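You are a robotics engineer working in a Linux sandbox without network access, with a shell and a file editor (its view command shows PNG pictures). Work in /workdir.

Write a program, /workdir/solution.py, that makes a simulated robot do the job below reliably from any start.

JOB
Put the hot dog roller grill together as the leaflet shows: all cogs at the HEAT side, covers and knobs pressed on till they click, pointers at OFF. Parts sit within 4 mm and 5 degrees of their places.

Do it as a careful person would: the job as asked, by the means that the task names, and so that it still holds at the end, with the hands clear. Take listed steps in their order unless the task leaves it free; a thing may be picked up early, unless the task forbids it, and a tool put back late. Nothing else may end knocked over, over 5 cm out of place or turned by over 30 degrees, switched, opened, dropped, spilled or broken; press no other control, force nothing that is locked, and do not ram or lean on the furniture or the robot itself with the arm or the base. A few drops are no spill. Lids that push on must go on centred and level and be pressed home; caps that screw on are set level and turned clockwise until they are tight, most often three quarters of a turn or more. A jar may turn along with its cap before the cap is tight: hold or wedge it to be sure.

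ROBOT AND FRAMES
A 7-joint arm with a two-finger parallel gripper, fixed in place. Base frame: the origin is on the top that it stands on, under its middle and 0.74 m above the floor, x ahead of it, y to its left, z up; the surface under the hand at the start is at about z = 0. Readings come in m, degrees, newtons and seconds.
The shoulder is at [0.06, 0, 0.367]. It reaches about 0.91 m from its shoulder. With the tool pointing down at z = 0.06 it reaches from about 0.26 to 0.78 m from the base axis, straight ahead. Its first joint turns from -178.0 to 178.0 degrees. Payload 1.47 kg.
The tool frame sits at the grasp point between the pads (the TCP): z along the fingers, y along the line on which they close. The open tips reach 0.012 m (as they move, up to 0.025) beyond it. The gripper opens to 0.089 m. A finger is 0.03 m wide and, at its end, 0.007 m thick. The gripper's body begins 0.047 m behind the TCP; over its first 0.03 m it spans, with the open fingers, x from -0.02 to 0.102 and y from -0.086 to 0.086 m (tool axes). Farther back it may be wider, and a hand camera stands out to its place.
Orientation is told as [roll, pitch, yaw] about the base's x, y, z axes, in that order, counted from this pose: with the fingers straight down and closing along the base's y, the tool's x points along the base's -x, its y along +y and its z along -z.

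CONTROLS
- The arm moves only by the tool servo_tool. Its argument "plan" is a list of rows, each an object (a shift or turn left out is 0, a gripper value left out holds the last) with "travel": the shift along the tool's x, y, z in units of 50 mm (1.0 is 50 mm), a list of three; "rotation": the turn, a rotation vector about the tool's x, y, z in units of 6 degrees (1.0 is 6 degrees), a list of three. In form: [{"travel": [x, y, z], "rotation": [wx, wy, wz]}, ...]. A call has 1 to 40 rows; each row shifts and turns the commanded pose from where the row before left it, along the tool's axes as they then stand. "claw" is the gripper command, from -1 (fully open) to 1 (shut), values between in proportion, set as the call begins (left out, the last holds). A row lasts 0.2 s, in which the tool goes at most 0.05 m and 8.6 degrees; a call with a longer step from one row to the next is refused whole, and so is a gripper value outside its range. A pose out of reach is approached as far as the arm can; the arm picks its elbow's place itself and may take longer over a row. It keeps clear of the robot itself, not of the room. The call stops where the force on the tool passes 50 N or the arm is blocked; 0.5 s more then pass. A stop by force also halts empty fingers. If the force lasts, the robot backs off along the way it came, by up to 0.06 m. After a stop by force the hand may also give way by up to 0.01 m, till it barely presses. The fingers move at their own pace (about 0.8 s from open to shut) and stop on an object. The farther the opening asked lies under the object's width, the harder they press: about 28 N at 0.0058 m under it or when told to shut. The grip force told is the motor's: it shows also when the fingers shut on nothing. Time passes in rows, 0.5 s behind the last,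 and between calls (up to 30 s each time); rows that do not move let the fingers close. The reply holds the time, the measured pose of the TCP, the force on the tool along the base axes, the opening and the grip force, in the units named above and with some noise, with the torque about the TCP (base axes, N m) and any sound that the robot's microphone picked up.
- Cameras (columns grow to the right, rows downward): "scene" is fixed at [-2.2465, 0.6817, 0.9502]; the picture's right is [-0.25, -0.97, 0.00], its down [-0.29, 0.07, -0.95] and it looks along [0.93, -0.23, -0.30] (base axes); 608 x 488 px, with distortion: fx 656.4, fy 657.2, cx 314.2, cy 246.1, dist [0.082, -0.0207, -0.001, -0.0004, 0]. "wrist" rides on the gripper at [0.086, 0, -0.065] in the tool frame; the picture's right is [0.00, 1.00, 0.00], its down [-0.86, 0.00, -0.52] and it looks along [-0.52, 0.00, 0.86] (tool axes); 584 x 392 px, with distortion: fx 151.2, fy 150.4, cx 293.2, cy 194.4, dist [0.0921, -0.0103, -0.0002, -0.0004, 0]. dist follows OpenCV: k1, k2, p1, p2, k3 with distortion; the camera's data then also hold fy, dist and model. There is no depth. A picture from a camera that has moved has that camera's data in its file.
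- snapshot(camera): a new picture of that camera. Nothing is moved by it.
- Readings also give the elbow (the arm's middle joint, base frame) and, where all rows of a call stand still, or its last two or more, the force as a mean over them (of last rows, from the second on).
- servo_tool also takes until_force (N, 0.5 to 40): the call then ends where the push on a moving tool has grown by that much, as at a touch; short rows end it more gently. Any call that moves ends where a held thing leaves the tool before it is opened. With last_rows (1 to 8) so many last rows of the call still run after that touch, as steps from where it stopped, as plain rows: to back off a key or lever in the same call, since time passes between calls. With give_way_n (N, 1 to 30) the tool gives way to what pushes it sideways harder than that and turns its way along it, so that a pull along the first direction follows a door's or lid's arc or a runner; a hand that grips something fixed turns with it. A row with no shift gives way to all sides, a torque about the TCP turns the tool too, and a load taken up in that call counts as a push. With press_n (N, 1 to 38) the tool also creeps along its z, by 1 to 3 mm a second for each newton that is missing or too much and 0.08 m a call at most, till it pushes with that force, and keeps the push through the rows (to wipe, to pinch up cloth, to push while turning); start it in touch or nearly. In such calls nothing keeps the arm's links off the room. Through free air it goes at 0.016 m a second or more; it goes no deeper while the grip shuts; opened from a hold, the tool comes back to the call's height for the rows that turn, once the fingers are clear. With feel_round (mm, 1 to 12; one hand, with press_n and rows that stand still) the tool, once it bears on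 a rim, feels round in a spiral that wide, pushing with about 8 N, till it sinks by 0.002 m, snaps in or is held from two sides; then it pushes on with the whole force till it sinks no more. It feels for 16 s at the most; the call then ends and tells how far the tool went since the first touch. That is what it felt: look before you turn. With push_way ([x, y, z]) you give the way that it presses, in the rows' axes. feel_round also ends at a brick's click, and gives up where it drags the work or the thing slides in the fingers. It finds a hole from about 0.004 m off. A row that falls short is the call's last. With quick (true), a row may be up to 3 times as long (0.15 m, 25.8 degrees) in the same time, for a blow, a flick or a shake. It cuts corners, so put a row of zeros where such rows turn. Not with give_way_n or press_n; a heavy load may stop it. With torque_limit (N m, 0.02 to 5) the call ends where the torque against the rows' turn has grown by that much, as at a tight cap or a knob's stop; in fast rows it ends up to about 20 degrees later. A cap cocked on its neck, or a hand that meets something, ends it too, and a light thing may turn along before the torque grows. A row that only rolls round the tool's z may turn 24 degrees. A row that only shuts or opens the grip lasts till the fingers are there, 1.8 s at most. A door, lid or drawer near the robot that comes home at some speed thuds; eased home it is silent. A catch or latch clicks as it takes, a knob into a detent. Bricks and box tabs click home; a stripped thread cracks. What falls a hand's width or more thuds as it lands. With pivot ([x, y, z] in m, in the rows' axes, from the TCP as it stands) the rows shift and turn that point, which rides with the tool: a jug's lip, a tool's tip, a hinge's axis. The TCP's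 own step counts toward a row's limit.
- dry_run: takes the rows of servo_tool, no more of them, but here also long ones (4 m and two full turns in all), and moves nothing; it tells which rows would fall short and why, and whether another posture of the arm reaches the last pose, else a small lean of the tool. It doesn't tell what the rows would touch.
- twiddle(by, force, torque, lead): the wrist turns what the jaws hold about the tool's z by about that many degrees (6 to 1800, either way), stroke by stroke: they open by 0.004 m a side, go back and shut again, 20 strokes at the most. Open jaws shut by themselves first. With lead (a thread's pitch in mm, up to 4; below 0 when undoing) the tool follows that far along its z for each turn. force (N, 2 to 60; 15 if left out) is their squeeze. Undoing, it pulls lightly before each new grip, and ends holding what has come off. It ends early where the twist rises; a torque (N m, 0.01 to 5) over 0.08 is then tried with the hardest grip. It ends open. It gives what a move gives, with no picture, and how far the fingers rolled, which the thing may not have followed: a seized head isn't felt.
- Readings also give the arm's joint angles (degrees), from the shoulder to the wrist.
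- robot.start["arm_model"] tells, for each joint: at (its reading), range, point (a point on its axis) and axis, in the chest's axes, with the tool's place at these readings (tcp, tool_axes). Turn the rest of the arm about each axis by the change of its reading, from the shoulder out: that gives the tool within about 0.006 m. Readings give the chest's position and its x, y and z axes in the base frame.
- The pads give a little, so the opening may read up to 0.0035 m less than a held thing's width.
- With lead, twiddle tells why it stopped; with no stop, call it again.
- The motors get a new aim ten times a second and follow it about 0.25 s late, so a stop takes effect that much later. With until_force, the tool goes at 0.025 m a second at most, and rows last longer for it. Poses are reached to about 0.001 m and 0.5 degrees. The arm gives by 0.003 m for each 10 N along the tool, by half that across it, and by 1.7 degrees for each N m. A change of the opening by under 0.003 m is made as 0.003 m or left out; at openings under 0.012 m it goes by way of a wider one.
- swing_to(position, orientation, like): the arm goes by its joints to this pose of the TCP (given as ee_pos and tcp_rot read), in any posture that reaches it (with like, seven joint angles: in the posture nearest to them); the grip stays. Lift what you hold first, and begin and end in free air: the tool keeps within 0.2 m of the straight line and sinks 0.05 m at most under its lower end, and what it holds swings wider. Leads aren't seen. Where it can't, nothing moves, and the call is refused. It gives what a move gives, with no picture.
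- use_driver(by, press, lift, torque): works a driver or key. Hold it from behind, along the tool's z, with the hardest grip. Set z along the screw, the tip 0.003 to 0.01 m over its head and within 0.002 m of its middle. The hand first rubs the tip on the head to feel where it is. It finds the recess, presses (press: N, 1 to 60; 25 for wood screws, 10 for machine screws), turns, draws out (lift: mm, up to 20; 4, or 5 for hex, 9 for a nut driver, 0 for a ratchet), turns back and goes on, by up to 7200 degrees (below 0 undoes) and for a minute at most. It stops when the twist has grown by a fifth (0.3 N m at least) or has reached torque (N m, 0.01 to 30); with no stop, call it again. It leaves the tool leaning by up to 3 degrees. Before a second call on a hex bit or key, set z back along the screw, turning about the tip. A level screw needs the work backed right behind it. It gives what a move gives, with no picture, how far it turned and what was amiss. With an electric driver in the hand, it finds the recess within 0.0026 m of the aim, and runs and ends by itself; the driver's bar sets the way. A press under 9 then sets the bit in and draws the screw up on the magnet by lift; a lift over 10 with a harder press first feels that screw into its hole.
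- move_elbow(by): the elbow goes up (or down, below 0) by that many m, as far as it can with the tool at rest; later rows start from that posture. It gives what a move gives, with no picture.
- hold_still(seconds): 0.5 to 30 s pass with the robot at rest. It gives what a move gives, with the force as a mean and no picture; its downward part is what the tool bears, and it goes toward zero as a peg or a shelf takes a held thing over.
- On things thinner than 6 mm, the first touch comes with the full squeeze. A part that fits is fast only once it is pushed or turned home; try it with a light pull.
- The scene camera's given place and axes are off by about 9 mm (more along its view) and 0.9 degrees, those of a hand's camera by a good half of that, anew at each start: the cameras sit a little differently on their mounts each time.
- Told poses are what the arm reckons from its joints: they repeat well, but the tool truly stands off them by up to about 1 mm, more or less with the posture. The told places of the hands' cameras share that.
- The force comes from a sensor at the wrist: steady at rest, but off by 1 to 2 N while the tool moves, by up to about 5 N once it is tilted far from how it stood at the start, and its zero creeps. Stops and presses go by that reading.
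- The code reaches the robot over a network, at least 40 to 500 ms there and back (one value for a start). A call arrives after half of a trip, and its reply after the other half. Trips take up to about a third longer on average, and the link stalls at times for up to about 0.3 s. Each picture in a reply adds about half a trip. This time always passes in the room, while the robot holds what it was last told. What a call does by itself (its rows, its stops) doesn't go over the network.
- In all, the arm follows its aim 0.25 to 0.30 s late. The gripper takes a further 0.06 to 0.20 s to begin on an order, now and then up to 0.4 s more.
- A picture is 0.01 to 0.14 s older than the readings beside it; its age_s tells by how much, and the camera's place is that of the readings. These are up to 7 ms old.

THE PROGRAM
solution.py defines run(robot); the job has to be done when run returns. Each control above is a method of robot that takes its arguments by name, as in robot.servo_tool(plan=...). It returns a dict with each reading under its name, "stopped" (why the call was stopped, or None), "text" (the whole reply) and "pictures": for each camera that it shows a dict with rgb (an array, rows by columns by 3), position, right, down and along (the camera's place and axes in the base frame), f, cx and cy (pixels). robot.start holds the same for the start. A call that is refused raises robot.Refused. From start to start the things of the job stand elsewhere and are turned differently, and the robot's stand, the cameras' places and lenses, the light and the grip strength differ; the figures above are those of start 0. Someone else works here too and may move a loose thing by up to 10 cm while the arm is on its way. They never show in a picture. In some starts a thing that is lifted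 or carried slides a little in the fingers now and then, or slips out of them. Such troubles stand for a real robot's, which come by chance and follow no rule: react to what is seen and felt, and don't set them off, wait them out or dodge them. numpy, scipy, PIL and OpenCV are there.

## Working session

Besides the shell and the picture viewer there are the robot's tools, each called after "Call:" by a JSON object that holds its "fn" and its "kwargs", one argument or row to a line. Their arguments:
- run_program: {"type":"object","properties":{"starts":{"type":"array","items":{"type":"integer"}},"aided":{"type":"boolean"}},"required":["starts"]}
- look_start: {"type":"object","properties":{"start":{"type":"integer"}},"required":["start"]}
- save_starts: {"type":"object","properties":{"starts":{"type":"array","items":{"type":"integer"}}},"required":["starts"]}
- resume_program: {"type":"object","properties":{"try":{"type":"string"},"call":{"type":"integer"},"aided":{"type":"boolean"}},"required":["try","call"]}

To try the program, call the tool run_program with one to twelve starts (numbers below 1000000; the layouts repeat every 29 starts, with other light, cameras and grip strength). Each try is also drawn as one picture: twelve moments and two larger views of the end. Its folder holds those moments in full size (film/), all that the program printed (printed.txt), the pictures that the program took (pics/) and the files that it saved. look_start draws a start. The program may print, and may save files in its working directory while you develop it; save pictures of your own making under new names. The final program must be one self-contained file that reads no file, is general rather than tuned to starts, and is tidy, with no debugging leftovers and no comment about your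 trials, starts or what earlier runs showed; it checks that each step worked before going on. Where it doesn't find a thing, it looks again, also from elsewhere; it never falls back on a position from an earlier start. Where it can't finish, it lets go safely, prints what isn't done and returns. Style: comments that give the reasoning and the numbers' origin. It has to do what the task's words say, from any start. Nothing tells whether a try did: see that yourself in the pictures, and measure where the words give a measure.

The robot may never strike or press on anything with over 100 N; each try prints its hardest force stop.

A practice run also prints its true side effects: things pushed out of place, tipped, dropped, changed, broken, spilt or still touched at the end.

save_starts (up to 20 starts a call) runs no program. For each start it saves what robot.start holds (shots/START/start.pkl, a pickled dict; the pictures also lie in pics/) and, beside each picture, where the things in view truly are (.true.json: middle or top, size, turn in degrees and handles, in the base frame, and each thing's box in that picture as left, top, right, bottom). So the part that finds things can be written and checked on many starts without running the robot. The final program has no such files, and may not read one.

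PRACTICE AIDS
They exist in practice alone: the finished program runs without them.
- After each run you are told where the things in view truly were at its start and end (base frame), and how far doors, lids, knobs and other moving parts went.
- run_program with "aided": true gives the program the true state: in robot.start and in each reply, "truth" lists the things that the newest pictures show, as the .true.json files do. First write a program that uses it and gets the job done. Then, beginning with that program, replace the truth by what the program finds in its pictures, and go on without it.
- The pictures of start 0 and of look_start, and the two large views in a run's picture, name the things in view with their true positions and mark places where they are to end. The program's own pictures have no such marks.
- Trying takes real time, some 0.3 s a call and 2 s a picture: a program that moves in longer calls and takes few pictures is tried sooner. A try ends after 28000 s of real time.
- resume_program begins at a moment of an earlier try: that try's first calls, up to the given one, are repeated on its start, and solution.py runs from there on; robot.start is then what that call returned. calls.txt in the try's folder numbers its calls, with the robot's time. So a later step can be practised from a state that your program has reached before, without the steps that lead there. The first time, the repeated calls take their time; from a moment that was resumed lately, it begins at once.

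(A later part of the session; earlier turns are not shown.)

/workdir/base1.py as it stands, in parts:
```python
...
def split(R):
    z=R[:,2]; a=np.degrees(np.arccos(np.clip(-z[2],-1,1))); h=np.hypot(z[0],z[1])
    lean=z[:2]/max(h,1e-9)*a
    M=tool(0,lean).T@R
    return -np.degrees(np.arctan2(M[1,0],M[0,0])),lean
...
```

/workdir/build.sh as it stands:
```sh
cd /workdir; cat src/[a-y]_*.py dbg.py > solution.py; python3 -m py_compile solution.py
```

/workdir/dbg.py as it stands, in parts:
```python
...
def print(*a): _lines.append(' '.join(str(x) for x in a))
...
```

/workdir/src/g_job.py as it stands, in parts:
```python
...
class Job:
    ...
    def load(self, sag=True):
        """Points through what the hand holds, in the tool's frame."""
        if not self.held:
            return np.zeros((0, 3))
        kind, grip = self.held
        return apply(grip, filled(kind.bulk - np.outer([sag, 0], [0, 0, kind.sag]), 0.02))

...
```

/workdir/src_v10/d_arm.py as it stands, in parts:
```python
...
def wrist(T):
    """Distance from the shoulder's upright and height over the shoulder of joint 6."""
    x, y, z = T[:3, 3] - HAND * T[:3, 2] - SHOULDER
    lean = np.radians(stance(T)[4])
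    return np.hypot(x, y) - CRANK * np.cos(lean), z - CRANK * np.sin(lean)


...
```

Call:
{"fn": "run_program", "kwargs": {
  "starts": [280,281,282,283,284,285,286,287,288,289,290,291],
  "aided": false
}}

```text
start 280: the program ran to its end; ended at 753 s after 385 calls; force stops 0; side effects: none; picture: runs/055_start280/film.png
truly, at the start (base frame, m): roller grill middle [0.313, 0.115, 0.055], turned -90.0 degrees; drip pan middle [0.275, -0.184, 0.009], turned -90.0 degrees; roller middle [0.212, 0.507, 0.024], turned 7.0 degrees; roller middle [0.218, 0.459, 0.024], turned -173.0 degrees; roller middle [0.223, 0.413, 0.024], turned 7.0 degrees; roller middle [0.228, 0.367, 0.024], turned 7.0 degrees; roller middle [0.234, 0.319, 0.024], turned -173.0 degrees; bearing cover middle [0.412, -0.19, 0.008], turned -2.0 degrees; bearing cover middle [0.492, -0.2, 0.008], turned 0.0 degrees; control knob middle [0.29, -0.317, 0.01], turned -36.0 degrees; grill leaflet middle [0.598, 0.136, 0.133], turned -89.0 degrees
truly, at the end (base frame, m): roller grill middle [0.313, 0.115, 0.055], turned -90.0 degrees; drip pan middle [0.344, 0.116, 0.059], turned 0.0 degrees; roller middle [0.415, 0.116, 0.086], turned -90.0 degrees; roller middle [0.308, 0.115, 0.086], turned -90.0 degrees; roller middle [0.27, 0.115, 0.086], turned -90.0 degrees; roller middle [0.379, 0.116, 0.086], turned -90.0 degrees; roller middle [0.343, 0.116, 0.086], turned -90.0 degrees; bearing cover middle [0.342, 0.235, 0.108], turned 90.0 degrees; control knob middle [0.204, 0.2, 0.06], turned -89.0 degrees; bearing cover middle [0.343, -0.005, 0.108], turned 90.0 degrees; control knob middle [0.205, 0.03, 0.06], turned -89.0 degrees; grill leaflet middle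 [0.598, 0.136, 0.133], turned -89.0 degrees; drying cradle middle [0.223, 0.412, 0.012], turned -83.0 degrees

start 281: the program ran to its end; ended at 753 s after 429 calls; force stops 0; side effects: none; picture: runs/055_start281/film.png
truly, at the start (base frame, m): roller grill middle [0.354, 0.02, 0.055], turned -38.0 degrees; drip pan middle [0.544, -0.162, 0.009], turned -52.0 degrees; roller middle [0.086, 0.374, 0.024], turned 48.0 degrees; roller middle [0.122, 0.342, 0.024], turned -132.0 degrees; roller middle [0.156, 0.311, 0.024], turned 48.0 degrees; roller middle [0.19, 0.279, 0.024], turned 48.0 degrees; roller middle [0.226, 0.247, 0.024], turned -132.0 degrees; bearing cover middle [0.646, -0.083, 0.008], turned 45.0 degrees; control knob middle [0.66, -0.387, 0.01], turned -170.0 degrees; bearing cover middle [0.752, -0.074, 0.008], turned 37.0 degrees; control knob middle [0.698, -0.282, 0.01], turned -83.0 degrees
truly, at the end (base frame, m): roller grill middle [0.354, 0.02, 0.055], turned -38.0 degrees; drip pan middle [0.373, 0.042, 0.059], turned -39.0 degrees; roller middle [0.418, 0.1, 0.086], turned -38.0 degrees; roller middle [0.374, 0.043, 0.086], turned -38.0 degrees; roller middle [0.396, 0.071, 0.086], turned -38.0 degrees; roller middle [0.352, 0.014, 0.086], turned -38.0 degrees; roller middle [0.328, -0.014, 0.086], turned -38.0 degrees; bearing cover middle [0.279, 0.118, 0.108], turned 141.0 degrees; control knob middle [0.354, -0.118, 0.06], turned -38.0 degrees; bearing cover middle [0.467, -0.031, 0.108], turned -39.0 degrees; control knob middle [0.221, -0.012, 0.06], turned -38.0 degrees; grill leaflet middle [0.563, 0.252, 0.133], turned -45.0 degrees
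Trouble with the drip pan: it slipped out of the fingers.

start 282: the program ran to its end; ended at 750 s after 417 calls; force stops 0; side effects: none; picture: runs/055_start282/film.png
truly, at the start (base frame, m): roller grill middle [0.278, -0.285, 0.055], turned -86.0 degrees; drip pan middle [0.175, -0.538, 0.009], turned 5.0 degrees; roller middle [0.301, 0.125, 0.024], turned -17.0 degrees; roller middle [0.287, 0.079, 0.024], turned 163.0 degrees; roller middle [0.273, 0.035, 0.024], turned -17.0 degrees; roller middle [0.259, -0.01, 0.024], turned -17.0 degrees; roller middle [0.245, -0.056, 0.024], turned 163.0 degrees; bearing cover middle [0.376, -0.569, 0.008], turned 13.0 degrees; control knob middle [0.172, -0.674, 0.01], turned -51.0 degrees; bearing cover middle [0.537, -0.655, 0.008], turned 32.0 degrees; control knob middle [0.264, -0.705, 0.01], turned 15.0 degrees; grill leaflet middle [0.558, -0.277, 0.133], turned -87.0 degrees
truly, at the end (base frame, m): roller grill middle [0.278, -0.285, 0.055], turned -86.0 degrees; drip pan middle [0.308, -0.283, 0.059], turned 4.0 degrees; roller middle [0.381, -0.279, 0.086], turned -86.0 degrees; roller middle [0.309, -0.284, 0.086], turned -86.0 degrees; roller middle [0.345, -0.281, 0.086], turned -86.0 degrees; roller middle [0.273, -0.287, 0.086], turned -86.0 degrees; roller middle [0.236, -0.288, 0.086], turned -86.0 degrees; bearing cover middle [0.3, -0.163, 0.108], turned 94.0 degrees; control knob middle [0.165, -0.208, 0.06], turned -85.0 degrees; bearing cover middle [0.317, -0.403, 0.108], turned 94.0 degrees; control knob middle [0.177, -0.377, 0.06], turned -87.0 degrees; grill leaflet middle [0.558, -0.277, 0.133], turned -87.0 degrees
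Trouble with the control knob: it is not where it was seen.

start 283: the program ran to its end; ended at 938 s after 467 calls; force stops 0; side effects: none; picture: runs/055_start283/film.png
truly, at the start (base frame, m): roller grill middle [0.312, -0.165, 0.055], turned -88.0 degrees; drip pan middle [0.067, -0.426, 0.009], turned -162.0 degrees; roller middle [0.374, 0.313, 0.014], turned -12.0 degrees; roller middle [0.322, 0.154, 0.024], turned 180.0 degrees; roller middle [0.322, 0.108, 0.024], turned 0.0 degrees; roller middle [0.322, 0.061, 0.024], turned 0.0 degrees; roller middle [0.322, 0.013, 0.024], turned 180.0 degrees; bearing cover middle [0.346, -0.457, 0.008], turned -13.0 degrees; control knob middle [0.261, -0.59, 0.01], turned -34.0 degrees; bearing cover middle [0.543, -0.52, 0.008], turned -12.0 degrees; control knob middle [0.233, -0.523, 0.01], turned 38.0 degrees; grill leaflet middle [0.567, -0.175, 0.133], turned -90.0 degrees; drying cradle middle [0.322, 0.107, 0.012], turned -90.0 degrees
truly, at the end (base frame, m): roller grill middle [0.311, -0.165, 0.055], turned -89.0 degrees; drip pan middle [0.341, -0.165, 0.059], turned -179.0 degrees; roller middle [0.413, -0.164, 0.086], turned -89.0 degrees; roller middle [0.305, -0.165, 0.086], turned -89.0 degrees; roller middle [0.341, -0.164, 0.086], turned -89.0 degrees; roller middle [0.377, -0.164, 0.086], turned -89.0 degrees; roller middle [0.269, -0.167, 0.086], turned -89.0 degrees; bearing cover middle [0.338, -0.044, 0.108], turned 91.0 degrees; control knob middle [0.201, -0.082, 0.06], turned -90.0 degrees; bearing cover middle [0.343, -0.284, 0.108], turned 91.0 degrees; control knob middle [0.205, -0.252, 0.06], turned -88.0 degrees; grill leaflet middle [0.562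, -0.16, 0.133], turned -93.0 degrees
Trouble with the roller: the fingers met something.

start 284: the program ran to its end; ended at 995 s after 461 calls; force stops 0; side effects: none; picture: runs/055_start284/film.png
truly, at the start (base frame, m): roller grill middle [0.421, 0.047, 0.055], turned -50.0 degrees; drip pan middle [0.509, -0.217, 0.009], turned -50.0 degrees; roller middle [0.176, 0.366, 0.024], turned 32.0 degrees; roller middle [0.201, 0.325, 0.024], turned -148.0 degrees; roller middle [0.226, 0.286, 0.024], turned 32.0 degrees; roller middle [0.25, 0.246, 0.024], turned 32.0 degrees; roller middle [0.276, 0.205, 0.024], turned -148.0 degrees; bearing cover middle [0.687, -0.137, 0.008], turned 46.0 degrees; control knob middle [0.586, -0.357, 0.01], turned -93.0 degrees; bearing cover middle [0.841, -0.097, 0.008], turned 120.0 degrees; control knob middle [0.669, -0.243, 0.01], turned 87.0 degrees
truly, at the end (base frame, m): roller grill middle [0.421, 0.047, 0.055], turned -50.0 degrees; drip pan middle [0.444, 0.066, 0.059], turned -50.0 degrees; roller middle [0.499, 0.112, 0.086], turned -50.0 degrees; roller middle [0.416, 0.043, 0.086], turned -50.0 degrees; roller middle [0.444, 0.066, 0.086], turned -50.0 degrees; roller middle [0.472, 0.089, 0.086], turned -50.0 degrees; roller middle [0.388, 0.019, 0.086], turned -50.0 degrees; bearing cover middle [0.367, 0.158, 0.108], turned 130.0 degrees; control knob middle [0.283, 0.043, 0.06], turned -50.0 degrees; bearing cover middle [0.521, -0.026, 0.108], turned 130.0 degrees; control knob middle [0.393, -0.088, 0.06], turned -50.0 degrees; grill leaflet middle [0.599, 0.239, 0.133], turned -44.0 degrees
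Trouble with the drip pan: it slipped out of the fingers.
Trouble with the control knob: it slipped out of the fingers.
Trouble with the control knob: it is not where it was seen.

start 285: the program ran to its end; ended at 980 s after 466 calls; force stops 0; side effects: none; picture: runs/055_start285/film.png
truly, at the start (base frame, m): roller grill middle [0.393, 0.031, 0.055], turned -136.0 degrees; drip pan middle [0.533, -0.218, 0.009], turned -34.0 degrees; roller middle [0.112, 0.308, 0.024], turned 55.0 degrees; roller middle [0.151, 0.28, 0.024], turned -125.0 degrees; roller middle [0.189, 0.253, 0.024], turned 55.0 degrees; roller middle [0.227, 0.226, 0.024], turned 55.0 degrees; roller middle [0.266, 0.198, 0.024], turned -125.0 degrees; bearing cover middle [0.662, -0.153, 0.008], turned 49.0 degrees; control knob middle [0.592, -0.353, 0.01], turned -132.0 degrees; bearing cover middle [0.82, -0.048, 0.008], turned -131.0 degrees; control knob middle [0.68, -0.312, 0.01], turned -177.0 degrees; grill leaflet middle [0.6, 0.206, 0.133], turned -47.0 degrees
truly, at the end (base frame, m): roller grill middle [0.393, 0.031, 0.055], turned -136.0 degrees; drip pan middle [0.415, 0.009, 0.059], turned 44.0 degrees; roller middle [0.365, 0.062, 0.086], turned -136.0 degrees; roller middle [0.439, -0.016, 0.086], turned -136.0 degrees; roller middle [0.39, 0.036, 0.086], turned -136.0 degrees; roller middle [0.415, 0.01, 0.086], turned -136.0 degrees; roller middle [0.465, -0.043, 0.086], turned -136.0 degrees; bearing cover middle [0.5, 0.094, 0.108], turned 45.0 degrees; control knob middle [0.379, 0.168, 0.06], turned -136.0 degrees; bearing cover middle [0.329, -0.074, 0.108], turned 44.0 degrees; control knob middle [0.257, 0.049, 0.06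], turned -136.0 degrees; grill leaflet middle [0.6, 0.206, 0.133], turned -47.0 degrees; drying cradle middle [0.187, 0.257, 0.012], turned -35.0 degrees
Trouble with the roller: it is not to be seen.
Trouble with the bearing cover: it does not go in.

start 286: the program ran to its end; ended at 714 s after 416 calls; force stops 0; side effects: none; picture: runs/055_start286/film.png
truly, at the start (base frame, m): roller grill middle [0.392, 0.018, 0.055], turned -43.0 degrees; drip pan middle [0.572, -0.257, 0.009], turned -145.0 degrees; roller middle [0.157, 0.351, 0.024], turned 23.0 degrees; roller middle [0.175, 0.307, 0.024], turned -157.0 degrees; roller middle [0.194, 0.265, 0.024], turned 23.0 degrees; roller middle [0.212, 0.221, 0.024], turned 23.0 degrees; roller middle [0.231, 0.177, 0.024], turned -157.0 degrees; bearing cover middle [0.661, -0.129, 0.008], turned -127.0 degrees; control knob middle [0.668, -0.375, 0.01], turned 157.0 degrees; bearing cover middle [0.829, -0.029, 0.008], turned 48.0 degrees; control knob middle [0.786, -0.289, 0.01], turned -1.0 degrees
truly, at the end (base frame, m): roller grill middle [0.392, 0.018, 0.055], turned -43.0 degrees; drip pan middle [0.412, 0.04, 0.059], turned -133.0 degrees; roller middle [0.437, 0.067, 0.086], turned -43.0 degrees; roller middle [0.363, -0.013, 0.086], turned -43.0 degrees; roller middle [0.388, 0.013, 0.086], turned -43.0 degrees; roller middle [0.412, 0.04, 0.086], turned -43.0 degrees; roller middle [0.462, 0.092, 0.086], turned -43.0 degrees; bearing cover middle [0.324, 0.122, 0.108], turned -43.0 degrees; control knob middle [0.256, -0.003, 0.06], turned -42.0 degrees; bearing cover middle [0.5, -0.042, 0.108], turned 137.0 degrees; control knob middle [0.38, -0.119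, 0.06], turned -43.0 degrees; grill leaflet middle [0.607, 0.22, 0.133], turned -45.0 degrees
Trouble with the roller: the fingers met something.

start 287: the program ran to its end; ended at 707 s after 411 calls; force stops 0; side effects: none; picture: runs/055_start287/film.png
truly, at the start (base frame, m): roller grill middle [0.276, -0.19, 0.055], turned -84.0 degrees; drip pan middle [0.126, -0.464, 0.009], turned -6.0 degrees; roller middle [0.384, 0.245, 0.024], turned -18.0 degrees; roller middle [0.369, 0.199, 0.024], turned 162.0 degrees; roller middle [0.355, 0.156, 0.024], turned -18.0 degrees; roller middle [0.341, 0.111, 0.024], turned -18.0 degrees; roller middle [0.326, 0.065, 0.024], turned 162.0 degrees; bearing cover middle [0.332, -0.507, 0.008], turned 1.0 degrees; control knob middle [0.162, -0.667, 0.01], turned 0.0 degrees; bearing cover middle [0.427, -0.47, 0.008], turned -26.0 degrees; control knob middle [0.399, -0.675, 0.01], turned -7.0 degrees; grill leaflet middle [0.599, -0.212, 0.133], turned -89.0 degrees
truly, at the end (base frame, m): roller grill middle [0.276, -0.19, 0.055], turned -84.0 degrees; drip pan middle [0.305, -0.187, 0.059], turned 6.0 degrees; roller middle [0.271, -0.191, 0.086], turned -84.0 degrees; roller middle [0.234, -0.195, 0.086], turned -84.0 degrees; roller middle [0.306, -0.188, 0.086], turned -84.0 degrees; roller middle [0.342, -0.183, 0.086], turned -84.0 degrees; roller middle [0.378, -0.18, 0.086], turned -84.0 degrees; bearing cover middle [0.293, -0.067, 0.108], turned 96.0 degrees; control knob middle [0.159, -0.117, 0.06], turned -84.0 degrees; bearing cover middle [0.319, -0.306, 0.108], turned 96.0 degrees; control knob middle [0.178, -0.286, 0.06], turned -84.0 degrees; grill leaflet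 middle [0.599, -0.212, 0.133], turned -89.0 degrees

start 288: the program ran to its end; ended at 653 s after 386 calls; force stops 0; side effects: none; picture: runs/055_start288/film.png
truly, at the start (base frame, m): roller grill middle [0.277, -0.2, 0.055], turned -92.0 degrees; drip pan middle [0.227, -0.454, 0.009], turned -94.0 degrees; roller middle [0.327, 0.197, 0.024], turned -26.0 degrees; roller middle [0.306, 0.154, 0.024], turned 154.0 degrees; roller middle [0.285, 0.113, 0.024], turned -26.0 degrees; roller middle [0.265, 0.07, 0.024], turned -26.0 degrees; roller middle [0.244, 0.027, 0.024], turned 154.0 degrees; bearing cover middle [0.355, -0.491, 0.008], turned -2.0 degrees; control knob middle [0.056, -0.5, 0.01], turned -150.0 degrees; bearing cover middle [0.412, -0.465, 0.008], turned 0.0 degrees; control knob middle [0.317, -0.656, 0.01], turned -115.0 degrees
truly, at the end (base frame, m): roller grill middle [0.277, -0.2, 0.055], turned -92.0 degrees; drip pan middle [0.308, -0.2, 0.059], turned -92.0 degrees; roller middle [0.379, -0.203, 0.086], turned -92.0 degrees; roller middle [0.343, -0.204, 0.086], turned -92.0 degrees; roller middle [0.271, -0.2, 0.086], turned -92.0 degrees; roller middle [0.307, -0.201, 0.086], turned -92.0 degrees; roller middle [0.235, -0.2, 0.086], turned -92.0 degrees; bearing cover middle [0.311, -0.081, 0.108], turned 88.0 degrees; control knob middle [0.172, -0.112, 0.06], turned -91.0 degrees; bearing cover middle [0.303, -0.321, 0.108], turned 88.0 degrees; control knob middle [0.166, -0.282, 0.06], turned -92.0 degrees; grill leaflet middle [0.544, -0.176, 0.133], turned -89.0 degrees

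start 289: the program ran to its end; ended at 822 s after 430 calls; force stops 0; side effects: none; picture: runs/055_start289/film.png
truly, at the start (base frame, m): roller grill middle [0.278, -0.262, 0.055], turned -91.0 degrees; drip pan middle [0.214, -0.561, 0.009], turned -11.0 degrees; roller middle [0.269, 0.113, 0.024], turned 1.0 degrees; roller middle [0.27, 0.065, 0.024], turned -179.0 degrees; roller middle [0.271, 0.019, 0.024], turned 1.0 degrees; roller middle [0.272, -0.028, 0.024], turned 1.0 degrees; roller middle [0.273, -0.076, 0.024], turned -179.0 degrees; bearing cover middle [0.359, -0.566, 0.008], turned 0.0 degrees; control knob middle [-0.019, -0.662, 0.01], turned 14.0 degrees; bearing cover middle [0.412, -0.565, 0.008], turned 0.0 degrees; control knob middle [0.327, -0.739, 0.01], turned 164.0 degrees; grill leaflet middle [0.542, -0.367, 0.133], turned -90.0 degrees; drying cradle middle [0.271, 0.019, 0.012], turned -89.0 degrees
truly, at the end (base frame, m): roller grill middle [0.278, -0.262, 0.055], turned -91.0 degrees; drip pan middle [0.309, -0.263, 0.059], turned -1.0 degrees; roller middle [0.38, -0.265, 0.086], turned -91.0 degrees; roller middle [0.272, -0.262, 0.086], turned -91.0 degrees; roller middle [0.308, -0.263, 0.086], turned -91.0 degrees; roller middle [0.344, -0.264, 0.086], turned -91.0 degrees; roller middle [0.236, -0.262, 0.086], turned -91.0 degrees; bearing cover middle [0.311, -0.143, 0.108], turned 89.0 degrees; control knob middle [0.172, -0.174, 0.06], turned -91.0 degrees; bearing cover middle [0.305, -0.382, 0.108], turned 89.0 degrees; control knob middle [0.168, -0.344, 0.06], turned -91.0 degrees; grill leaflet middle [0.542, -0.367, 0.133], turned -90.0 degrees; drying cradle middle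 [0.271, 0.019, 0.012], turned -89.0 degrees
Trouble with the control knob: it is not where it was seen.

start 290: the program ran to its end; ended at 685 s after 395 calls; force stops 0; side effects: none; picture: runs/055_start290/film.png
truly, at the start (base frame, m): roller grill middle [0.408, 0.031, 0.055], turned -42.0 degrees; drip pan middle [0.491, -0.246, 0.009], turned 132.0 degrees; roller middle [0.187, 0.366, 0.024], turned 33.0 degrees; roller middle [0.213, 0.326, 0.024], turned -147.0 degrees; roller middle [0.238, 0.288, 0.024], turned 33.0 degrees; roller middle [0.264, 0.249, 0.024], turned 33.0 degrees; roller middle [0.29, 0.208, 0.024], turned -147.0 degrees; bearing cover middle [0.728, -0.168, 0.008], turned 76.0 degrees; control knob middle [0.627, -0.308, 0.01], turned 84.0 degrees; bearing cover middle [0.836, -0.081, 0.008], turned -142.0 degrees; control knob middle [0.576, -0.38, 0.01], turned -129.0 degrees; grill leaflet middle [0.616, 0.22, 0.133], turned -45.0 degrees; drying cradle middle [0.238, 0.287, 0.012], turned -57.0 degrees
truly, at the end (base frame, m): roller grill middle [0.408, 0.031, 0.055], turned -42.0 degrees; drip pan middle [0.429, 0.054, 0.059], turned 138.0 degrees; roller middle [0.477, 0.107, 0.086], turned -42.0 degrees; roller middle [0.453, 0.08, 0.086], turned -42.0 degrees; roller middle [0.429, 0.054, 0.086], turned -42.0 degrees; roller middle [0.405, 0.027, 0.086], turned -42.0 degrees; roller middle [0.381, -0.001, 0.086], turned -42.0 degrees; bearing cover middle [0.339, 0.134, 0.108], turned 138.0 degrees; bearing cover middle [0.518, -0.027, 0.108], turned 138.0 degrees; control knob middle [0.399, -0.106, 0.06], turned -42.0 degrees; grill leaflet middle [0.616, 0.22, 0.133], turned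 -45.0 degrees
Trouble with the bearing cover: it is not where it was seen.

start 291: the program ran to its end; ended at 702 s after 390 calls; force stops 0; side effects: none; picture: runs/055_start291/film.png
truly, at the start (base frame, m): roller grill middle [0.27, -0.219, 0.055], turned -86.0 degrees; drip pan middle [0.166, -0.487, 0.009], turned -120.0 degrees; roller middle [0.292, 0.185, 0.024], turned -14.0 degrees; roller middle [0.281, 0.138, 0.024], turned 166.0 degrees; roller middle [0.27, 0.093, 0.024], turned -14.0 degrees; roller middle [0.259, 0.048, 0.024], turned -14.0 degrees; roller middle [0.248, 0.001, 0.024], turned 166.0 degrees; bearing cover middle [0.361, -0.506, 0.008], turned -3.0 degrees; control knob middle [0.202, -0.69, 0.01], turned 106.0 degrees; bearing cover middle [0.433, -0.532, 0.008], turned -6.0 degrees; control knob middle [0.387, -0.692, 0.01], turned -138.0 degrees; grill leaflet middle [0.537, -0.183, 0.133], turned -91.0 degrees; drying cradle middle [0.27, 0.093, 0.012], turned -104.0 degrees
truly, at the end (base frame, m): roller grill middle [0.27, -0.22, 0.055], turned -86.0 degrees; drip pan middle [0.301, -0.219, 0.059], turned -86.0 degrees; roller middle [0.372, -0.214, 0.086], turned -86.0 degrees; roller middle [0.336, -0.217, 0.086], turned -86.0 degrees; roller middle [0.3, -0.218, 0.086], turned -86.0 degrees; roller middle [0.264, -0.22, 0.086], turned -86.0 degrees; roller middle [0.228, -0.224, 0.086], turned -86.0 degrees; bearing cover middle [0.292, -0.098, 0.108], turned 93.0 degrees; control knob middle [0.157, -0.142, 0.06], turned -86.0 degrees; bearing cover middle [0.307, -0.337, 0.108], turned 94.0 degrees; control knob middle [0.168, -0.311, 0.06], turned -86.0 degrees; grill leaflet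 middle [0.537, -0.183, 0.133], turned -91.0 degrees
```

View /workdir/runs/055_start290/film.png

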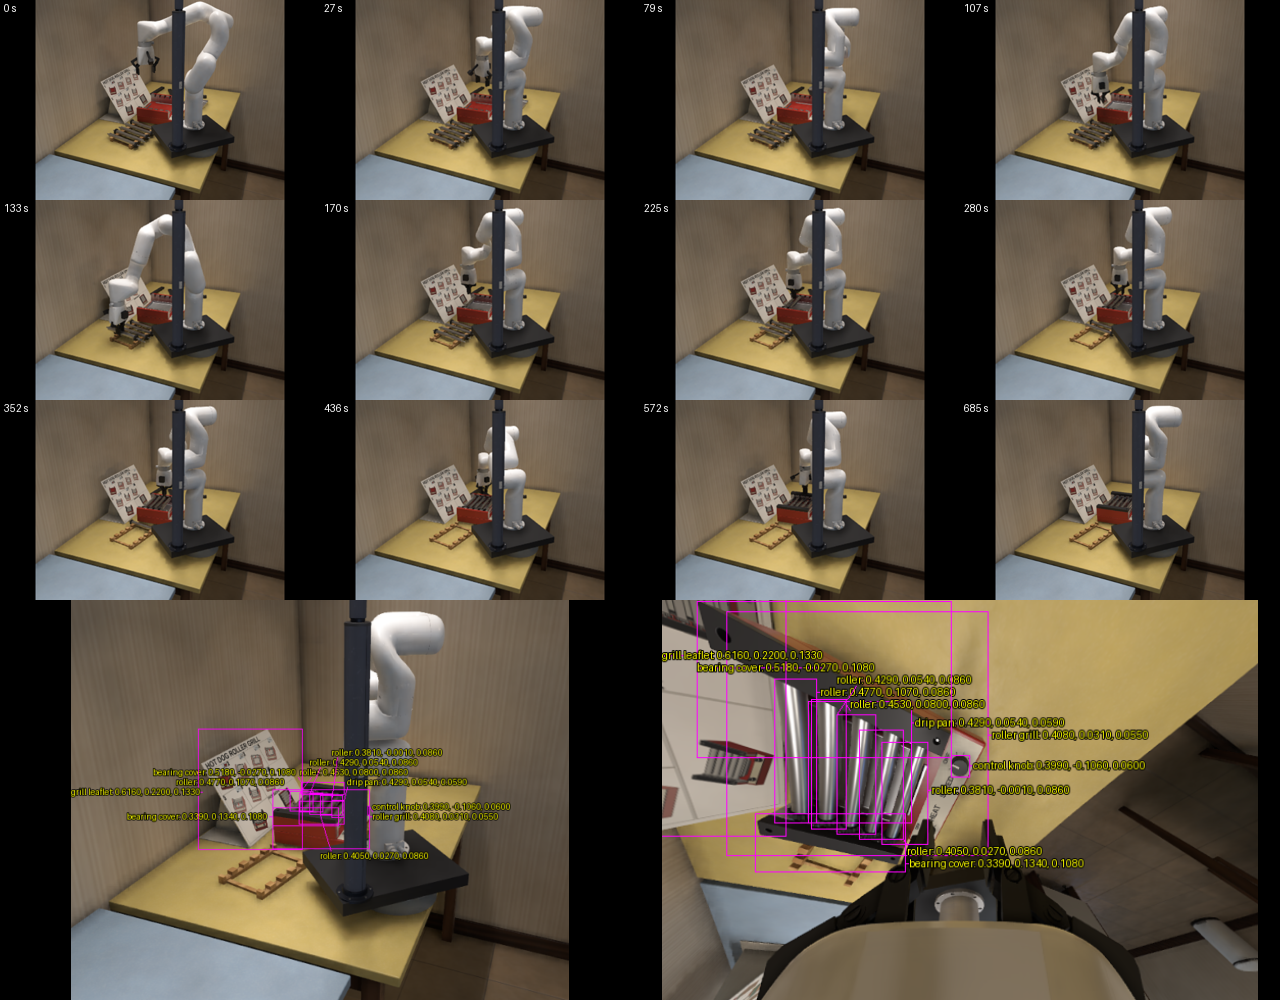

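View /workdir/runs/055_start283/film.png

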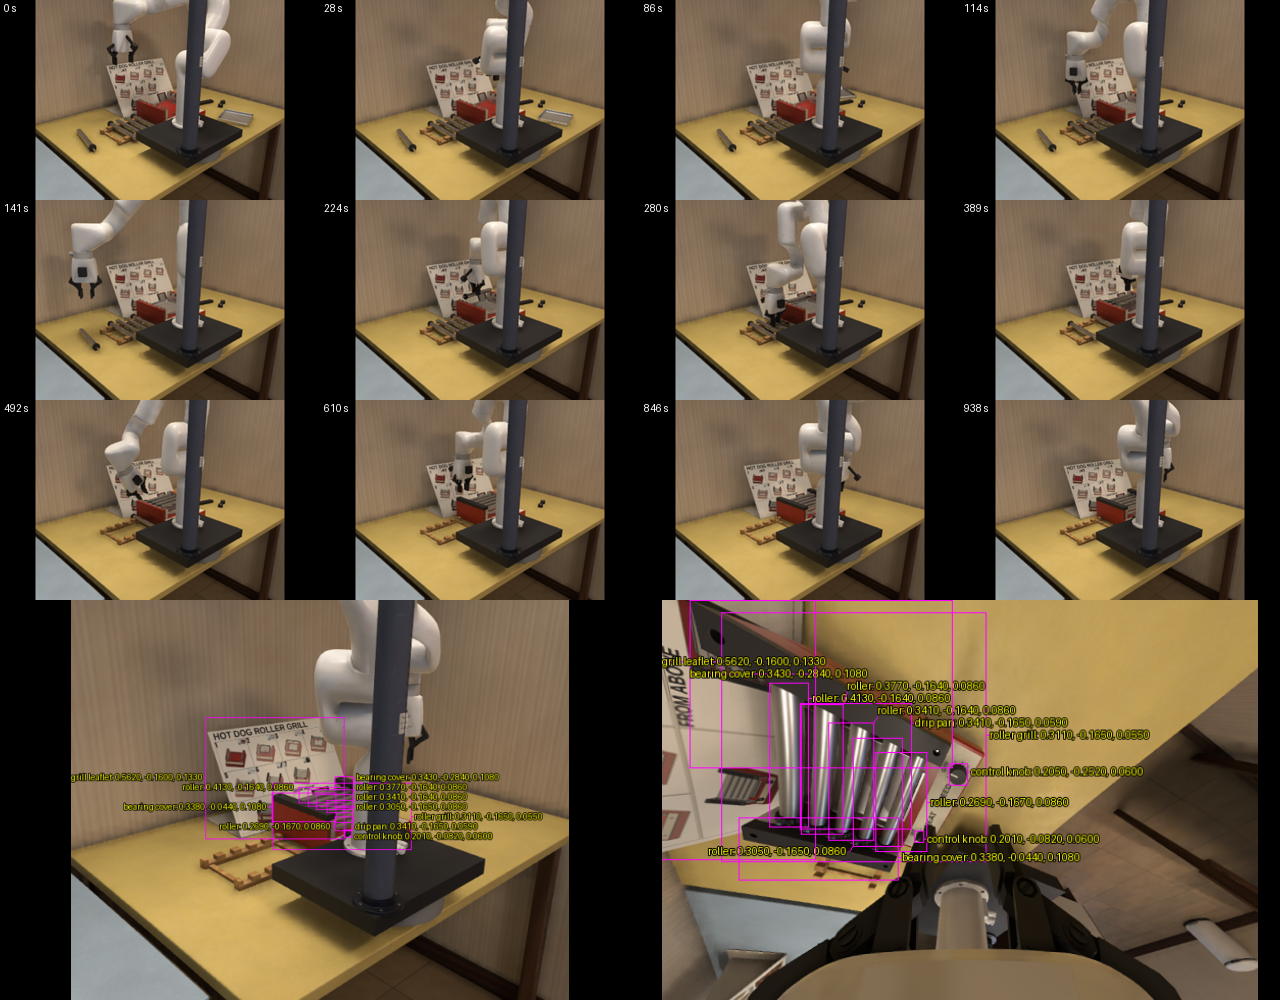

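```bash
cd /workdir && ls runs/055_start290/pics | tail -12; python3 - <<'E'
import cv2, numpy as np, glob
fs=sorted(glob.glob('runs/055_start290/pics/*wrist.png'))[-8:]
ims=[cv2.putText(cv2.imread(f),f.split('/')[-1],(5,18),0,0.6,(0,255,255),2) for f in fs]
cv2.imwrite('v/k290.png',cv2.resize(np.vstack([np.hstack(ims[i:i+4]) for i in (0,4)]),None,fx=0.75,fy=0.75,interpolation=cv2.INTER_AREA))
fs=sorted(glob.glob('runs/055_start283/film/*.png'))
ims=[cv2.imread(f) for f in fs]; print(ims[0].shape)
t=ims[0][215:285,180:215]
for f,i in zip(fs,ims):
    r=cv2.matchTemplate(i[195:305,160:235],t,cv2.TM_CCOEFF_NORMED); print(f.split('/')[-1],np.array(np.unravel_index(r.argmax(),r.shape))-20,r.max().round(2))
E
```

```text
405_wrist.json
405_wrist.png
412_wrist.json
412_wrist.png
415_wrist.json
415_wrist.png
420_wrist.json
420_wrist.png
430_wrist.json
430_wrist.png
439_wrist.json
439_wrist.png
(400, 640, 3)
00_0s.png [0 0] 1.0
01_28s.png [0 0] 0.96
02_86s.png [0 0] 0.97
03_114s.png [0 0] 0.98
04_141s.png [-1  0] 0.58
05_224s.png [0 0] 0.95
06_280s.png [0 0] 0.95
07_389s.png [0 0] 0.95
08_492s.png [0 0] 0.9
09_610s.png [0 1] 0.95
10_846s.png [0 1] 0.94
11_938s.png [0 1] 0.95
```

View /workdir/v/k290.png

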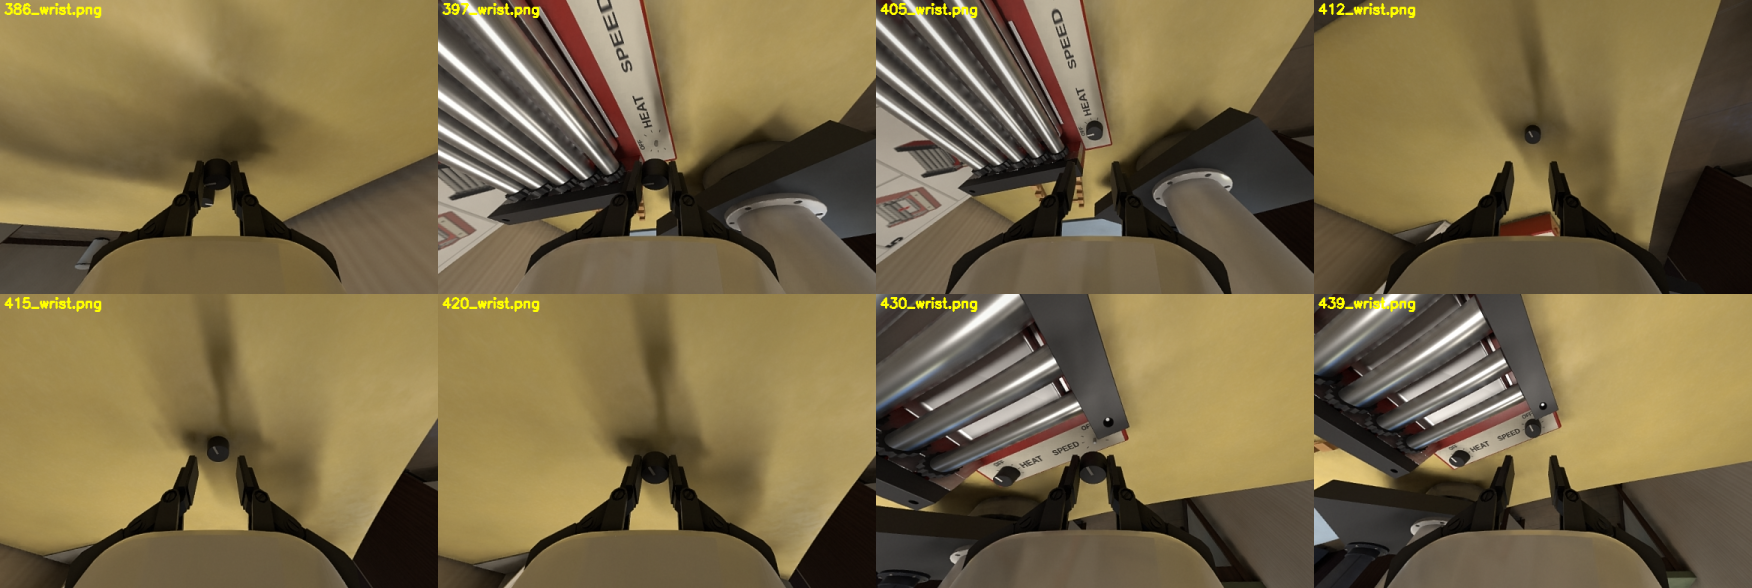

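```bash
cd /workdir && awk '$2>470 && $2<625' runs/055_start283/calls.txt | awk '{printf "%s:%s:%s ", $1,$2,substr($4,1,4)}'; echo; ls runs/055_start283/pics | grep png | tr '\n' ' '; cat runs/055_start283/pics/$(ls runs/055_start283/pics | grep json | tail -1)
```

```text
231:471.9:swin 232:474.1:serv 233:474.4:snap 234:475.6:serv 235:477.4:serv 236:480.1:serv 237:482.1:serv 238:485.7:serv 239:487.1:serv 240:489.9:serv 241:492.4:swin 242:495.2:serv 243:497.0:serv 244:497.2:snap 245:498.9:serv 246:501.3:serv 247:502.7:serv 248:504.9:serv 249:505.2:snap 250:507.6:serv 251:509.1:swin 252:511.1:serv 253:512.6:swin 254:514.0:swin 255:515.8:swin 256:517.7:swin 257:519.5:swin 258:521.5:serv 259:521.8:snap 260:523.3:serv 261:527.9:serv 262:529.1:serv 263:531.2:serv 264:532.8:serv 265:534.2:serv 266:534.5:snap 267:536.3:serv 268:539.1:swin 269:541.8:swin 270:544.2:serv 271:548.1:serv 272:549.5:serv 273:551.0:serv 274:552.6:swin 275:553.9:swin 276:555.5:swin 277:558.5:serv 278:558.8:snap 279:560.5:serv 280:562.3:serv 281:562.6:snap 282:564.1:serv 283:566.5:serv 284:567.9:serv 285:569.9:serv 286:570.1:snap 287:573.4:serv 288:574.9:swin 289:576.4:swin 290:578.4:swin 291:581.1:serv 292:583.2:swin 293:584.5:swin 294:586.6:swin 295:588.0:serv 296:588.2:snap 297:589.8:serv 298:592.6:serv 299:595.4:serv 300:598.1:serv 301:601.0:serv 302:602.5:serv 303:604.7:serv 304:606.4:serv 305:607.8:serv 306:608.0:snap 307:610.5:swin 308:612.9:swin 309:614.3:swin 310:615.8:swin 311:617.6:swin 312:620.6:serv 313:620.9:snap 314:622.6:serv 315:624.4:serv 316:624.6:snap 
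000_scene.png 000_wrist.png 006_wrist.png 009_wrist.png 014_wrist.png 018_wrist.png 022_wrist.png 026_wrist.png 029_wrist.png 033_wrist.png 037_wrist.png 043_wrist.png 054_wrist.png 063_wrist.png 069_wrist.png 077_wrist.png 085_wrist.png 088_wrist.png 092_wrist.png 095_wrist.png 104_wrist.png 112_wrist.png 117_wrist.png 129_wrist.png 137_wrist.png 148_wrist.png 156_wrist.png 162_wrist.png 169_wrist.png 177_wrist.png 187_wrist.png 195_wrist.png 201_wrist.png 209_wrist.png 217_wrist.png 228_wrist.png 235_wrist.png 241_wrist.png 250_wrist.png 258_wrist.png 270_wrist.png 282_wrist.png 287_wrist.png 298_wrist.png 305_wrist.png 318_wrist.png 321_wrist.png 326_wrist.png 337_wrist.png 347_wrist.png 355_wrist.png 358_wrist.png 363_wrist.png 374_wrist.png 384_wrist.png 389_wrist.png 392_wrist.png 397_wrist.png 419_wrist.png 427_wrist.png 440_wrist.png 443_wrist.png 448_wrist.png 458_wrist.png 467_wrist.png 470_wrist.png 474_wrist.png 479_wrist.png 492_wrist.png 495_wrist.png 500_wrist.png 506_wrist.png 514_wrist.png {"position": [0.1034, -0.2705, 0.2196], "right": [-0.1957, 0.9807, -0.0028], "down": [0.7142, 0.1445, 0.6849], "along": [0.6721, 0.132, -0.7287], "f": 151.2, "cx": 293.2, "cy": 194.4, "fy": 150.4, "dist": [0.0921, -0.0103, -0.0002, -0.0004, 0], "model": "radial", "age_s": 0.102}
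```

```bash
cd /workdir && cp solution.py v/final_053.py && sh build.sh && cat dbg.py | head -80
```

```text
# ==== development only
import pickle as _pk, time as _tm, builtins as _bi
_lines=[]
def print(*a): _lines.append(' '.join(str(x) for x in a))
def wrap(d): return (d+180)%360-180
def _f(v,n=1,s=1): return '['+' '.join(f'{x*s:.{n}f}' for x in v)+']'
class Rec:
    def __init__(s,r):
        s._r=r; s.start=r.start; s.Refused=r.Refused; s.log=[('start',{},r.start)]; s.truth=r.start.get('truth')
    def __getattr__(s,n):
        def f(**k):
            try: out=getattr(s._r,n)(**k)
            except s.Refused as e:
                s.log.append((n,k,str(e))); print(f'  #{len(s.log)-1} {n} REFUSED',e); raise
            s.log.append((n,k,out))
            if out.get('truth'): s.truth=out['truth']
            kk=' '.join(f"{a[:5]}={len(b) if a=='plan' else (round(b,2) if isinstance(b,float) else b)}" for a,b in k.items() if a not in('position','orientation','like'))
            if n=='snapshot': print(f'  #{len(s.log)-1} snap')
            elif 'ee_pos' in out:
                known=('time_s','ee_pos','tcp_rot','force','moment','finger_gap','grasp_force','joint angles','elbow','chest position','chest axes','text','pictures','truth','stopped','mean force')
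                st=(out['stopped'] or '').replace('the force on the tool changed by as much as was asked','TOUCH').split('; the commanded')[0]
                print(f'  #{len(s.log)-1} {n[:5]}',kk,'t%.0f'%out['time_s'],_f(out['ee_pos'],1,1000),_f(out['tcp_rot']),'F'+_f(out['force']),'M'+_f(out['moment'],2),'g%.1f'%(out['finger_gap']*1000),'q'+_f(out['joint angles'],0),st,{a:b for a,b in out.items() if a not in known and not a.startswith(('joints allow','stopped in'))} or '')
            else: print(f'  #{len(s.log)-1} {n}',out.get('text','')[:300])
            return out
        return f
_run=run
def run(robot):
    r=Rec(robot)
    try: _run(r)
    finally:
        _pk.dump(r.log,open('log.pkl','wb'))
        print('cpu',_tm.process_time())
        open('trace.txt','w').write('\n'.join(_lines)+'\n')
def _err(r,kind,pose,axes=None):
    """truth minus estimate, in the part's (or given) axes"""
    T=[t for t in (r.truth or []) if t['name']==kind.name]
    if not T: return ''
    c=apply(pose,kind.bulk.mean(0))
    t=min(T,key=lambda t:np.linalg.norm(np.array(t['centre'])-c))
    R=(pose if axes is None else axes)[:3,:3]
    a=wrap(t['yaw']+(90 if kind in(COVER,KNOB) else 0)-heading(pose[:,0])); per={PAN:90,COVER:180}.get(kind,360); a=(a+per/2)%per-per/2
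    return 'TRUE'+_f(R.T@(np.array(t['centre'])-c),1,1000)+f' yaw{a:.1f} tilt{t["tilt"]}'
def _drop(job):
    arm=job.arm; k,g=job.held; p=(arm.tool@g)[:3,3]; arm.robot.hold_still(seconds=1); arm.look()
    T=sorted([t for t in arm.robot.truth or [] if t['name']==k.name],key=lambda t:np.hypot(*(t['centre']-p)[:2]))
    print('  DROPPED',k.name,'from',_f(p,0,1000),'grill frame',_f(apply(inv(job.room.grill),p),0,1000),[(t['centre'],t['yaw'],t['tilt'],t['foot_top_z']) for t in T[:2]])
def _final(job):
    job.arm.look(); T=job.arm.robot.truth or []
    g=[t for t in T if t['name']=='roller grill']
    if not g: return
    G=frame(*g[0]['centre'][:2],0,g[0]['yaw']); out=[]; bad=0
    for kind,goal in STEPS:
        c=kind.middle(G@goal); C=[t for t in T if t['name']==kind.name]
        if not C: out.append('?'); bad+=1; continue
        t=min(C,key=lambda t:np.linalg.norm(t['centre']-c)); d=(t['centre']-c)*1000
        per={PAN:90,COVER:180}.get(kind,360); a=(t['yaw']-g[0]['yaw']+per/2)%per-per/2
        bad+=np.linalg.norm(d)>3.5 or abs(a)>4 or d[2]>0.9
        out.append(f'{np.linalg.norm(d):.0f}/{a:.0f}')
    print('FINAL','BAD' if bad else 'ok',' '.join(out))
```

Call:
{"fn": "run_program", "kwargs": {
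  "starts": [283,285,286,290],
  "aided": true
}}

```text
start 283: the program ran to its end; ended at 804 s after 425 calls; force stops 0; side effects: none; picture: runs/056_start283/film.png
truly, at the start (base frame, m): roller grill middle [0.312, -0.165, 0.055], turned -88.0 degrees; drip pan middle [0.067, -0.426, 0.009], turned -162.0 degrees; roller middle [0.374, 0.313, 0.014], turned -12.0 degrees; roller middle [0.322, 0.154, 0.024], turned 180.0 degrees; roller middle [0.322, 0.108, 0.024], turned 0.0 degrees; roller middle [0.322, 0.061, 0.024], turned 0.0 degrees; roller middle [0.322, 0.013, 0.024], turned 180.0 degrees; bearing cover middle [0.346, -0.457, 0.008], turned -13.0 degrees; control knob middle [0.261, -0.59, 0.01], turned -34.0 degrees; bearing cover middle [0.543, -0.52, 0.008], turned -12.0 degrees; control knob middle [0.233, -0.523, 0.01], turned 38.0 degrees; grill leaflet middle [0.567, -0.175, 0.133], turned -90.0 degrees; drying cradle middle [0.322, 0.107, 0.012], turned -90.0 degrees
truly, at the end (base frame, m): roller grill middle [0.312, -0.165, 0.055], turned -88.0 degrees; drip pan middle [0.342, -0.166, 0.059], turned -178.0 degrees; roller middle [0.414, -0.163, 0.086], turned -88.0 degrees; roller middle [0.306, -0.167, 0.086], turned -88.0 degrees; roller middle [0.342, -0.165, 0.086], turned -88.0 degrees; roller middle [0.378, -0.163, 0.086], turned -88.0 degrees; roller middle [0.27, -0.168, 0.086], turned -88.0 degrees; bearing cover middle [0.338, -0.045, 0.108], turned 91.0 degrees; control knob middle [0.201, -0.083, 0.06], turned -89.0 degrees; bearing cover middle [0.345, -0.285, 0.108], turned 91.0 degrees; control knob middle [0.206, -0.253, 0.06], turned -87.0 degrees; grill leaflet middle [0.567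, -0.175, 0.133], turned -90.0 degrees; drying cradle middle [0.322, 0.106, 0.012], turned -90.0 degrees

start 285: the program ran to its end; ended at 880 s after 417 calls; force stops 0; side effects: none; picture: runs/056_start285/film.png
truly, at the start (base frame, m): roller grill middle [0.393, 0.031, 0.055], turned -136.0 degrees; drip pan middle [0.533, -0.218, 0.009], turned -34.0 degrees; roller middle [0.112, 0.308, 0.024], turned 55.0 degrees; roller middle [0.151, 0.28, 0.024], turned -125.0 degrees; roller middle [0.189, 0.253, 0.024], turned 55.0 degrees; roller middle [0.227, 0.226, 0.024], turned 55.0 degrees; roller middle [0.266, 0.198, 0.024], turned -125.0 degrees; bearing cover middle [0.662, -0.153, 0.008], turned 49.0 degrees; control knob middle [0.592, -0.353, 0.01], turned -132.0 degrees; bearing cover middle [0.82, -0.048, 0.008], turned -131.0 degrees; control knob middle [0.68, -0.312, 0.01], turned -177.0 degrees; grill leaflet middle [0.6, 0.206, 0.133], turned -47.0 degrees
truly, at the end (base frame, m): roller grill middle [0.393, 0.031, 0.055], turned -136.0 degrees; drip pan middle [0.415, 0.01, 0.059], turned 44.0 degrees; roller middle [0.365, 0.062, 0.086], turned -136.0 degrees; roller middle [0.439, -0.016, 0.086], turned -136.0 degrees; roller middle [0.39, 0.036, 0.086], turned -136.0 degrees; roller middle [0.416, 0.011, 0.086], turned -136.0 degrees; roller middle [0.464, -0.042, 0.086], turned -136.0 degrees; bearing cover middle [0.5, 0.094, 0.108], turned 45.0 degrees; control knob middle [0.379, 0.168, 0.06], turned -135.0 degrees; bearing cover middle [0.329, -0.074, 0.108], turned 44.0 degrees; control knob middle [0.257, 0.049, 0.06], turned -135.0 degrees; grill leaflet middle [0.6, 0.206, 0.133], turned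 -47.0 degrees; drying cradle middle [0.187, 0.255, 0.012], turned -35.0 degrees

start 286: the program ran to its end; ended at 702 s after 422 calls; force stops 0; side effects: none; picture: runs/056_start286/film.png
truly, at the start (base frame, m): roller grill middle [0.392, 0.018, 0.055], turned -43.0 degrees; drip pan middle [0.572, -0.257, 0.009], turned -145.0 degrees; roller middle [0.157, 0.351, 0.024], turned 23.0 degrees; roller middle [0.175, 0.307, 0.024], turned -157.0 degrees; roller middle [0.194, 0.265, 0.024], turned 23.0 degrees; roller middle [0.212, 0.221, 0.024], turned 23.0 degrees; roller middle [0.231, 0.177, 0.024], turned -157.0 degrees; bearing cover middle [0.661, -0.129, 0.008], turned -127.0 degrees; control knob middle [0.668, -0.375, 0.01], turned 157.0 degrees; bearing cover middle [0.829, -0.029, 0.008], turned 48.0 degrees; control knob middle [0.786, -0.289, 0.01], turned -1.0 degrees
truly, at the end (base frame, m): roller grill middle [0.392, 0.018, 0.055], turned -43.0 degrees; drip pan middle [0.412, 0.04, 0.059], turned -133.0 degrees; roller middle [0.462, 0.093, 0.086], turned -43.0 degrees; roller middle [0.363, -0.014, 0.086], turned -43.0 degrees; roller middle [0.388, 0.013, 0.086], turned -43.0 degrees; roller middle [0.437, 0.066, 0.086], turned -43.0 degrees; roller middle [0.413, 0.039, 0.086], turned -43.0 degrees; bearing cover middle [0.324, 0.121, 0.108], turned -43.0 degrees; control knob middle [0.256, -0.004, 0.06], turned -42.0 degrees; bearing cover middle [0.5, -0.042, 0.108], turned 137.0 degrees; control knob middle [0.38, -0.119, 0.06], turned -43.0 degrees; grill leaflet middle [0.607, 0.22, 0.133], turned -45.0 degrees; drying cradle middle [0.193, 0.265, 0.012], turned -67.0 degrees

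start 290: the program ran to its end; ended at 665 s after 389 calls; force stops 0; side effects: none; picture: runs/056_start290/film.png
truly, at the start (base frame, m): roller grill middle [0.408, 0.031, 0.055], turned -42.0 degrees; drip pan middle [0.491, -0.246, 0.009], turned 132.0 degrees; roller middle [0.187, 0.366, 0.024], turned 33.0 degrees; roller middle [0.213, 0.326, 0.024], turned -147.0 degrees; roller middle [0.238, 0.288, 0.024], turned 33.0 degrees; roller middle [0.264, 0.249, 0.024], turned 33.0 degrees; roller middle [0.29, 0.208, 0.024], turned -147.0 degrees; bearing cover middle [0.728, -0.168, 0.008], turned 76.0 degrees; control knob middle [0.627, -0.308, 0.01], turned 84.0 degrees; bearing cover middle [0.836, -0.081, 0.008], turned -142.0 degrees; control knob middle [0.576, -0.38, 0.01], turned -129.0 degrees; grill leaflet middle [0.616, 0.22, 0.133], turned -45.0 degrees; drying cradle middle [0.238, 0.287, 0.012], turned -57.0 degrees
truly, at the end (base frame, m): roller grill middle [0.408, 0.031, 0.055], turned -42.0 degrees; drip pan middle [0.428, 0.054, 0.059], turned 138.0 degrees; roller middle [0.477, 0.107, 0.086], turned -42.0 degrees; roller middle [0.406, 0.027, 0.086], turned -42.0 degrees; roller middle [0.429, 0.054, 0.086], turned -42.0 degrees; roller middle [0.453, 0.08, 0.086], turned -42.0 degrees; roller middle [0.381, 0.0, 0.086], turned -42.0 degrees; bearing cover middle [0.339, 0.134, 0.108], turned 138.0 degrees; control knob middle [0.273, 0.008, 0.06], turned -41.0 degrees; bearing cover middle [0.517, -0.026, 0.108], turned 138.0 degrees; control knob middle [0.399, -0.106, 0.06], turned -42.0 degrees; grill leaflet middle [0.616, 0.22, 0.133], turned -45.0 degrees; drying cradle middle [0.236,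 0.291, 0.012], turned -57.0 degrees
```

```bash
cd /workdir && python3 - <<'E'
import cv2, numpy as np, glob, json
d='runs/055_start283/'
ns=[258,270,282,287,298,305,318,337,347]
ims=[cv2.putText(cv2.imread(d+f'pics/{n}_wrist.png'),str(n),(5,18),0,0.6,(0,255,255),2) for n in ns]
cv2.imwrite('v/k283.png',cv2.resize(np.vstack([np.hstack(ims[i:i+3]) for i in (0,3,6)]),None,fx=0.8,fy=0.8,interpolation=cv2.INTER_AREA))
for n in ns: print(n, json.load(open(d+f'pics/{n}_wrist.json'))['position'])
E
grep snapshot runs/055_start283/calls.txt | awk '{printf "%s:%s ", $1,$2}'
```

```text
258 [0.3026, -0.0635, 0.2389]
270 [0.3179, 0.1003, 0.2145]
282 [0.4306, 0.0547, 0.1265]
287 [0.4249, 0.0591, 0.112]
298 [0.2674, -0.0649, 0.2059]
305 [0.2671, -0.0643, 0.239]
318 [0.326, -0.5539, 0.1951]
337 [0.4402, -0.0418, 0.2157]
347 [0.4358, -0.0407, 0.2385]
5:8.7 8:11.9 12:17.4 15:21.2 18:29.3 21:34.0 24:38.7 27:65.6 30:69.6 35:77.2 43:93.5 50:106.7 54:120.2 61:132.3 67:141.4 70:146.0 73:150.5 76:155.0 83:185.6 90:198.0 95:206.1 105:224.2 112:236.8 122:262.5 129:274.4 134:282.3 141:293.9 148:307.3 157:328.5 164:340.8 169:348.7 177:360.1 184:373.3 194:395.4 201:407.5 206:415.2 215:429.5 222:442.8 233:474.4 244:497.2 249:505.2 259:521.8 266:534.5 278:558.8 281:562.6 286:570.1 296:588.2 306:608.0 313:620.9 316:624.6 321:632.9 331:648.8 341:668.6 345:680.7 348:684.6 353:693.1 374:726.7 382:743.7 394:771.1 397:775.0 402:782.9 411:796.2 420:817.6 423:836.1 426:847.9 431:856.5 443:891.8 446:896.9 451:905.0 457:915.4 465:933.2 
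```

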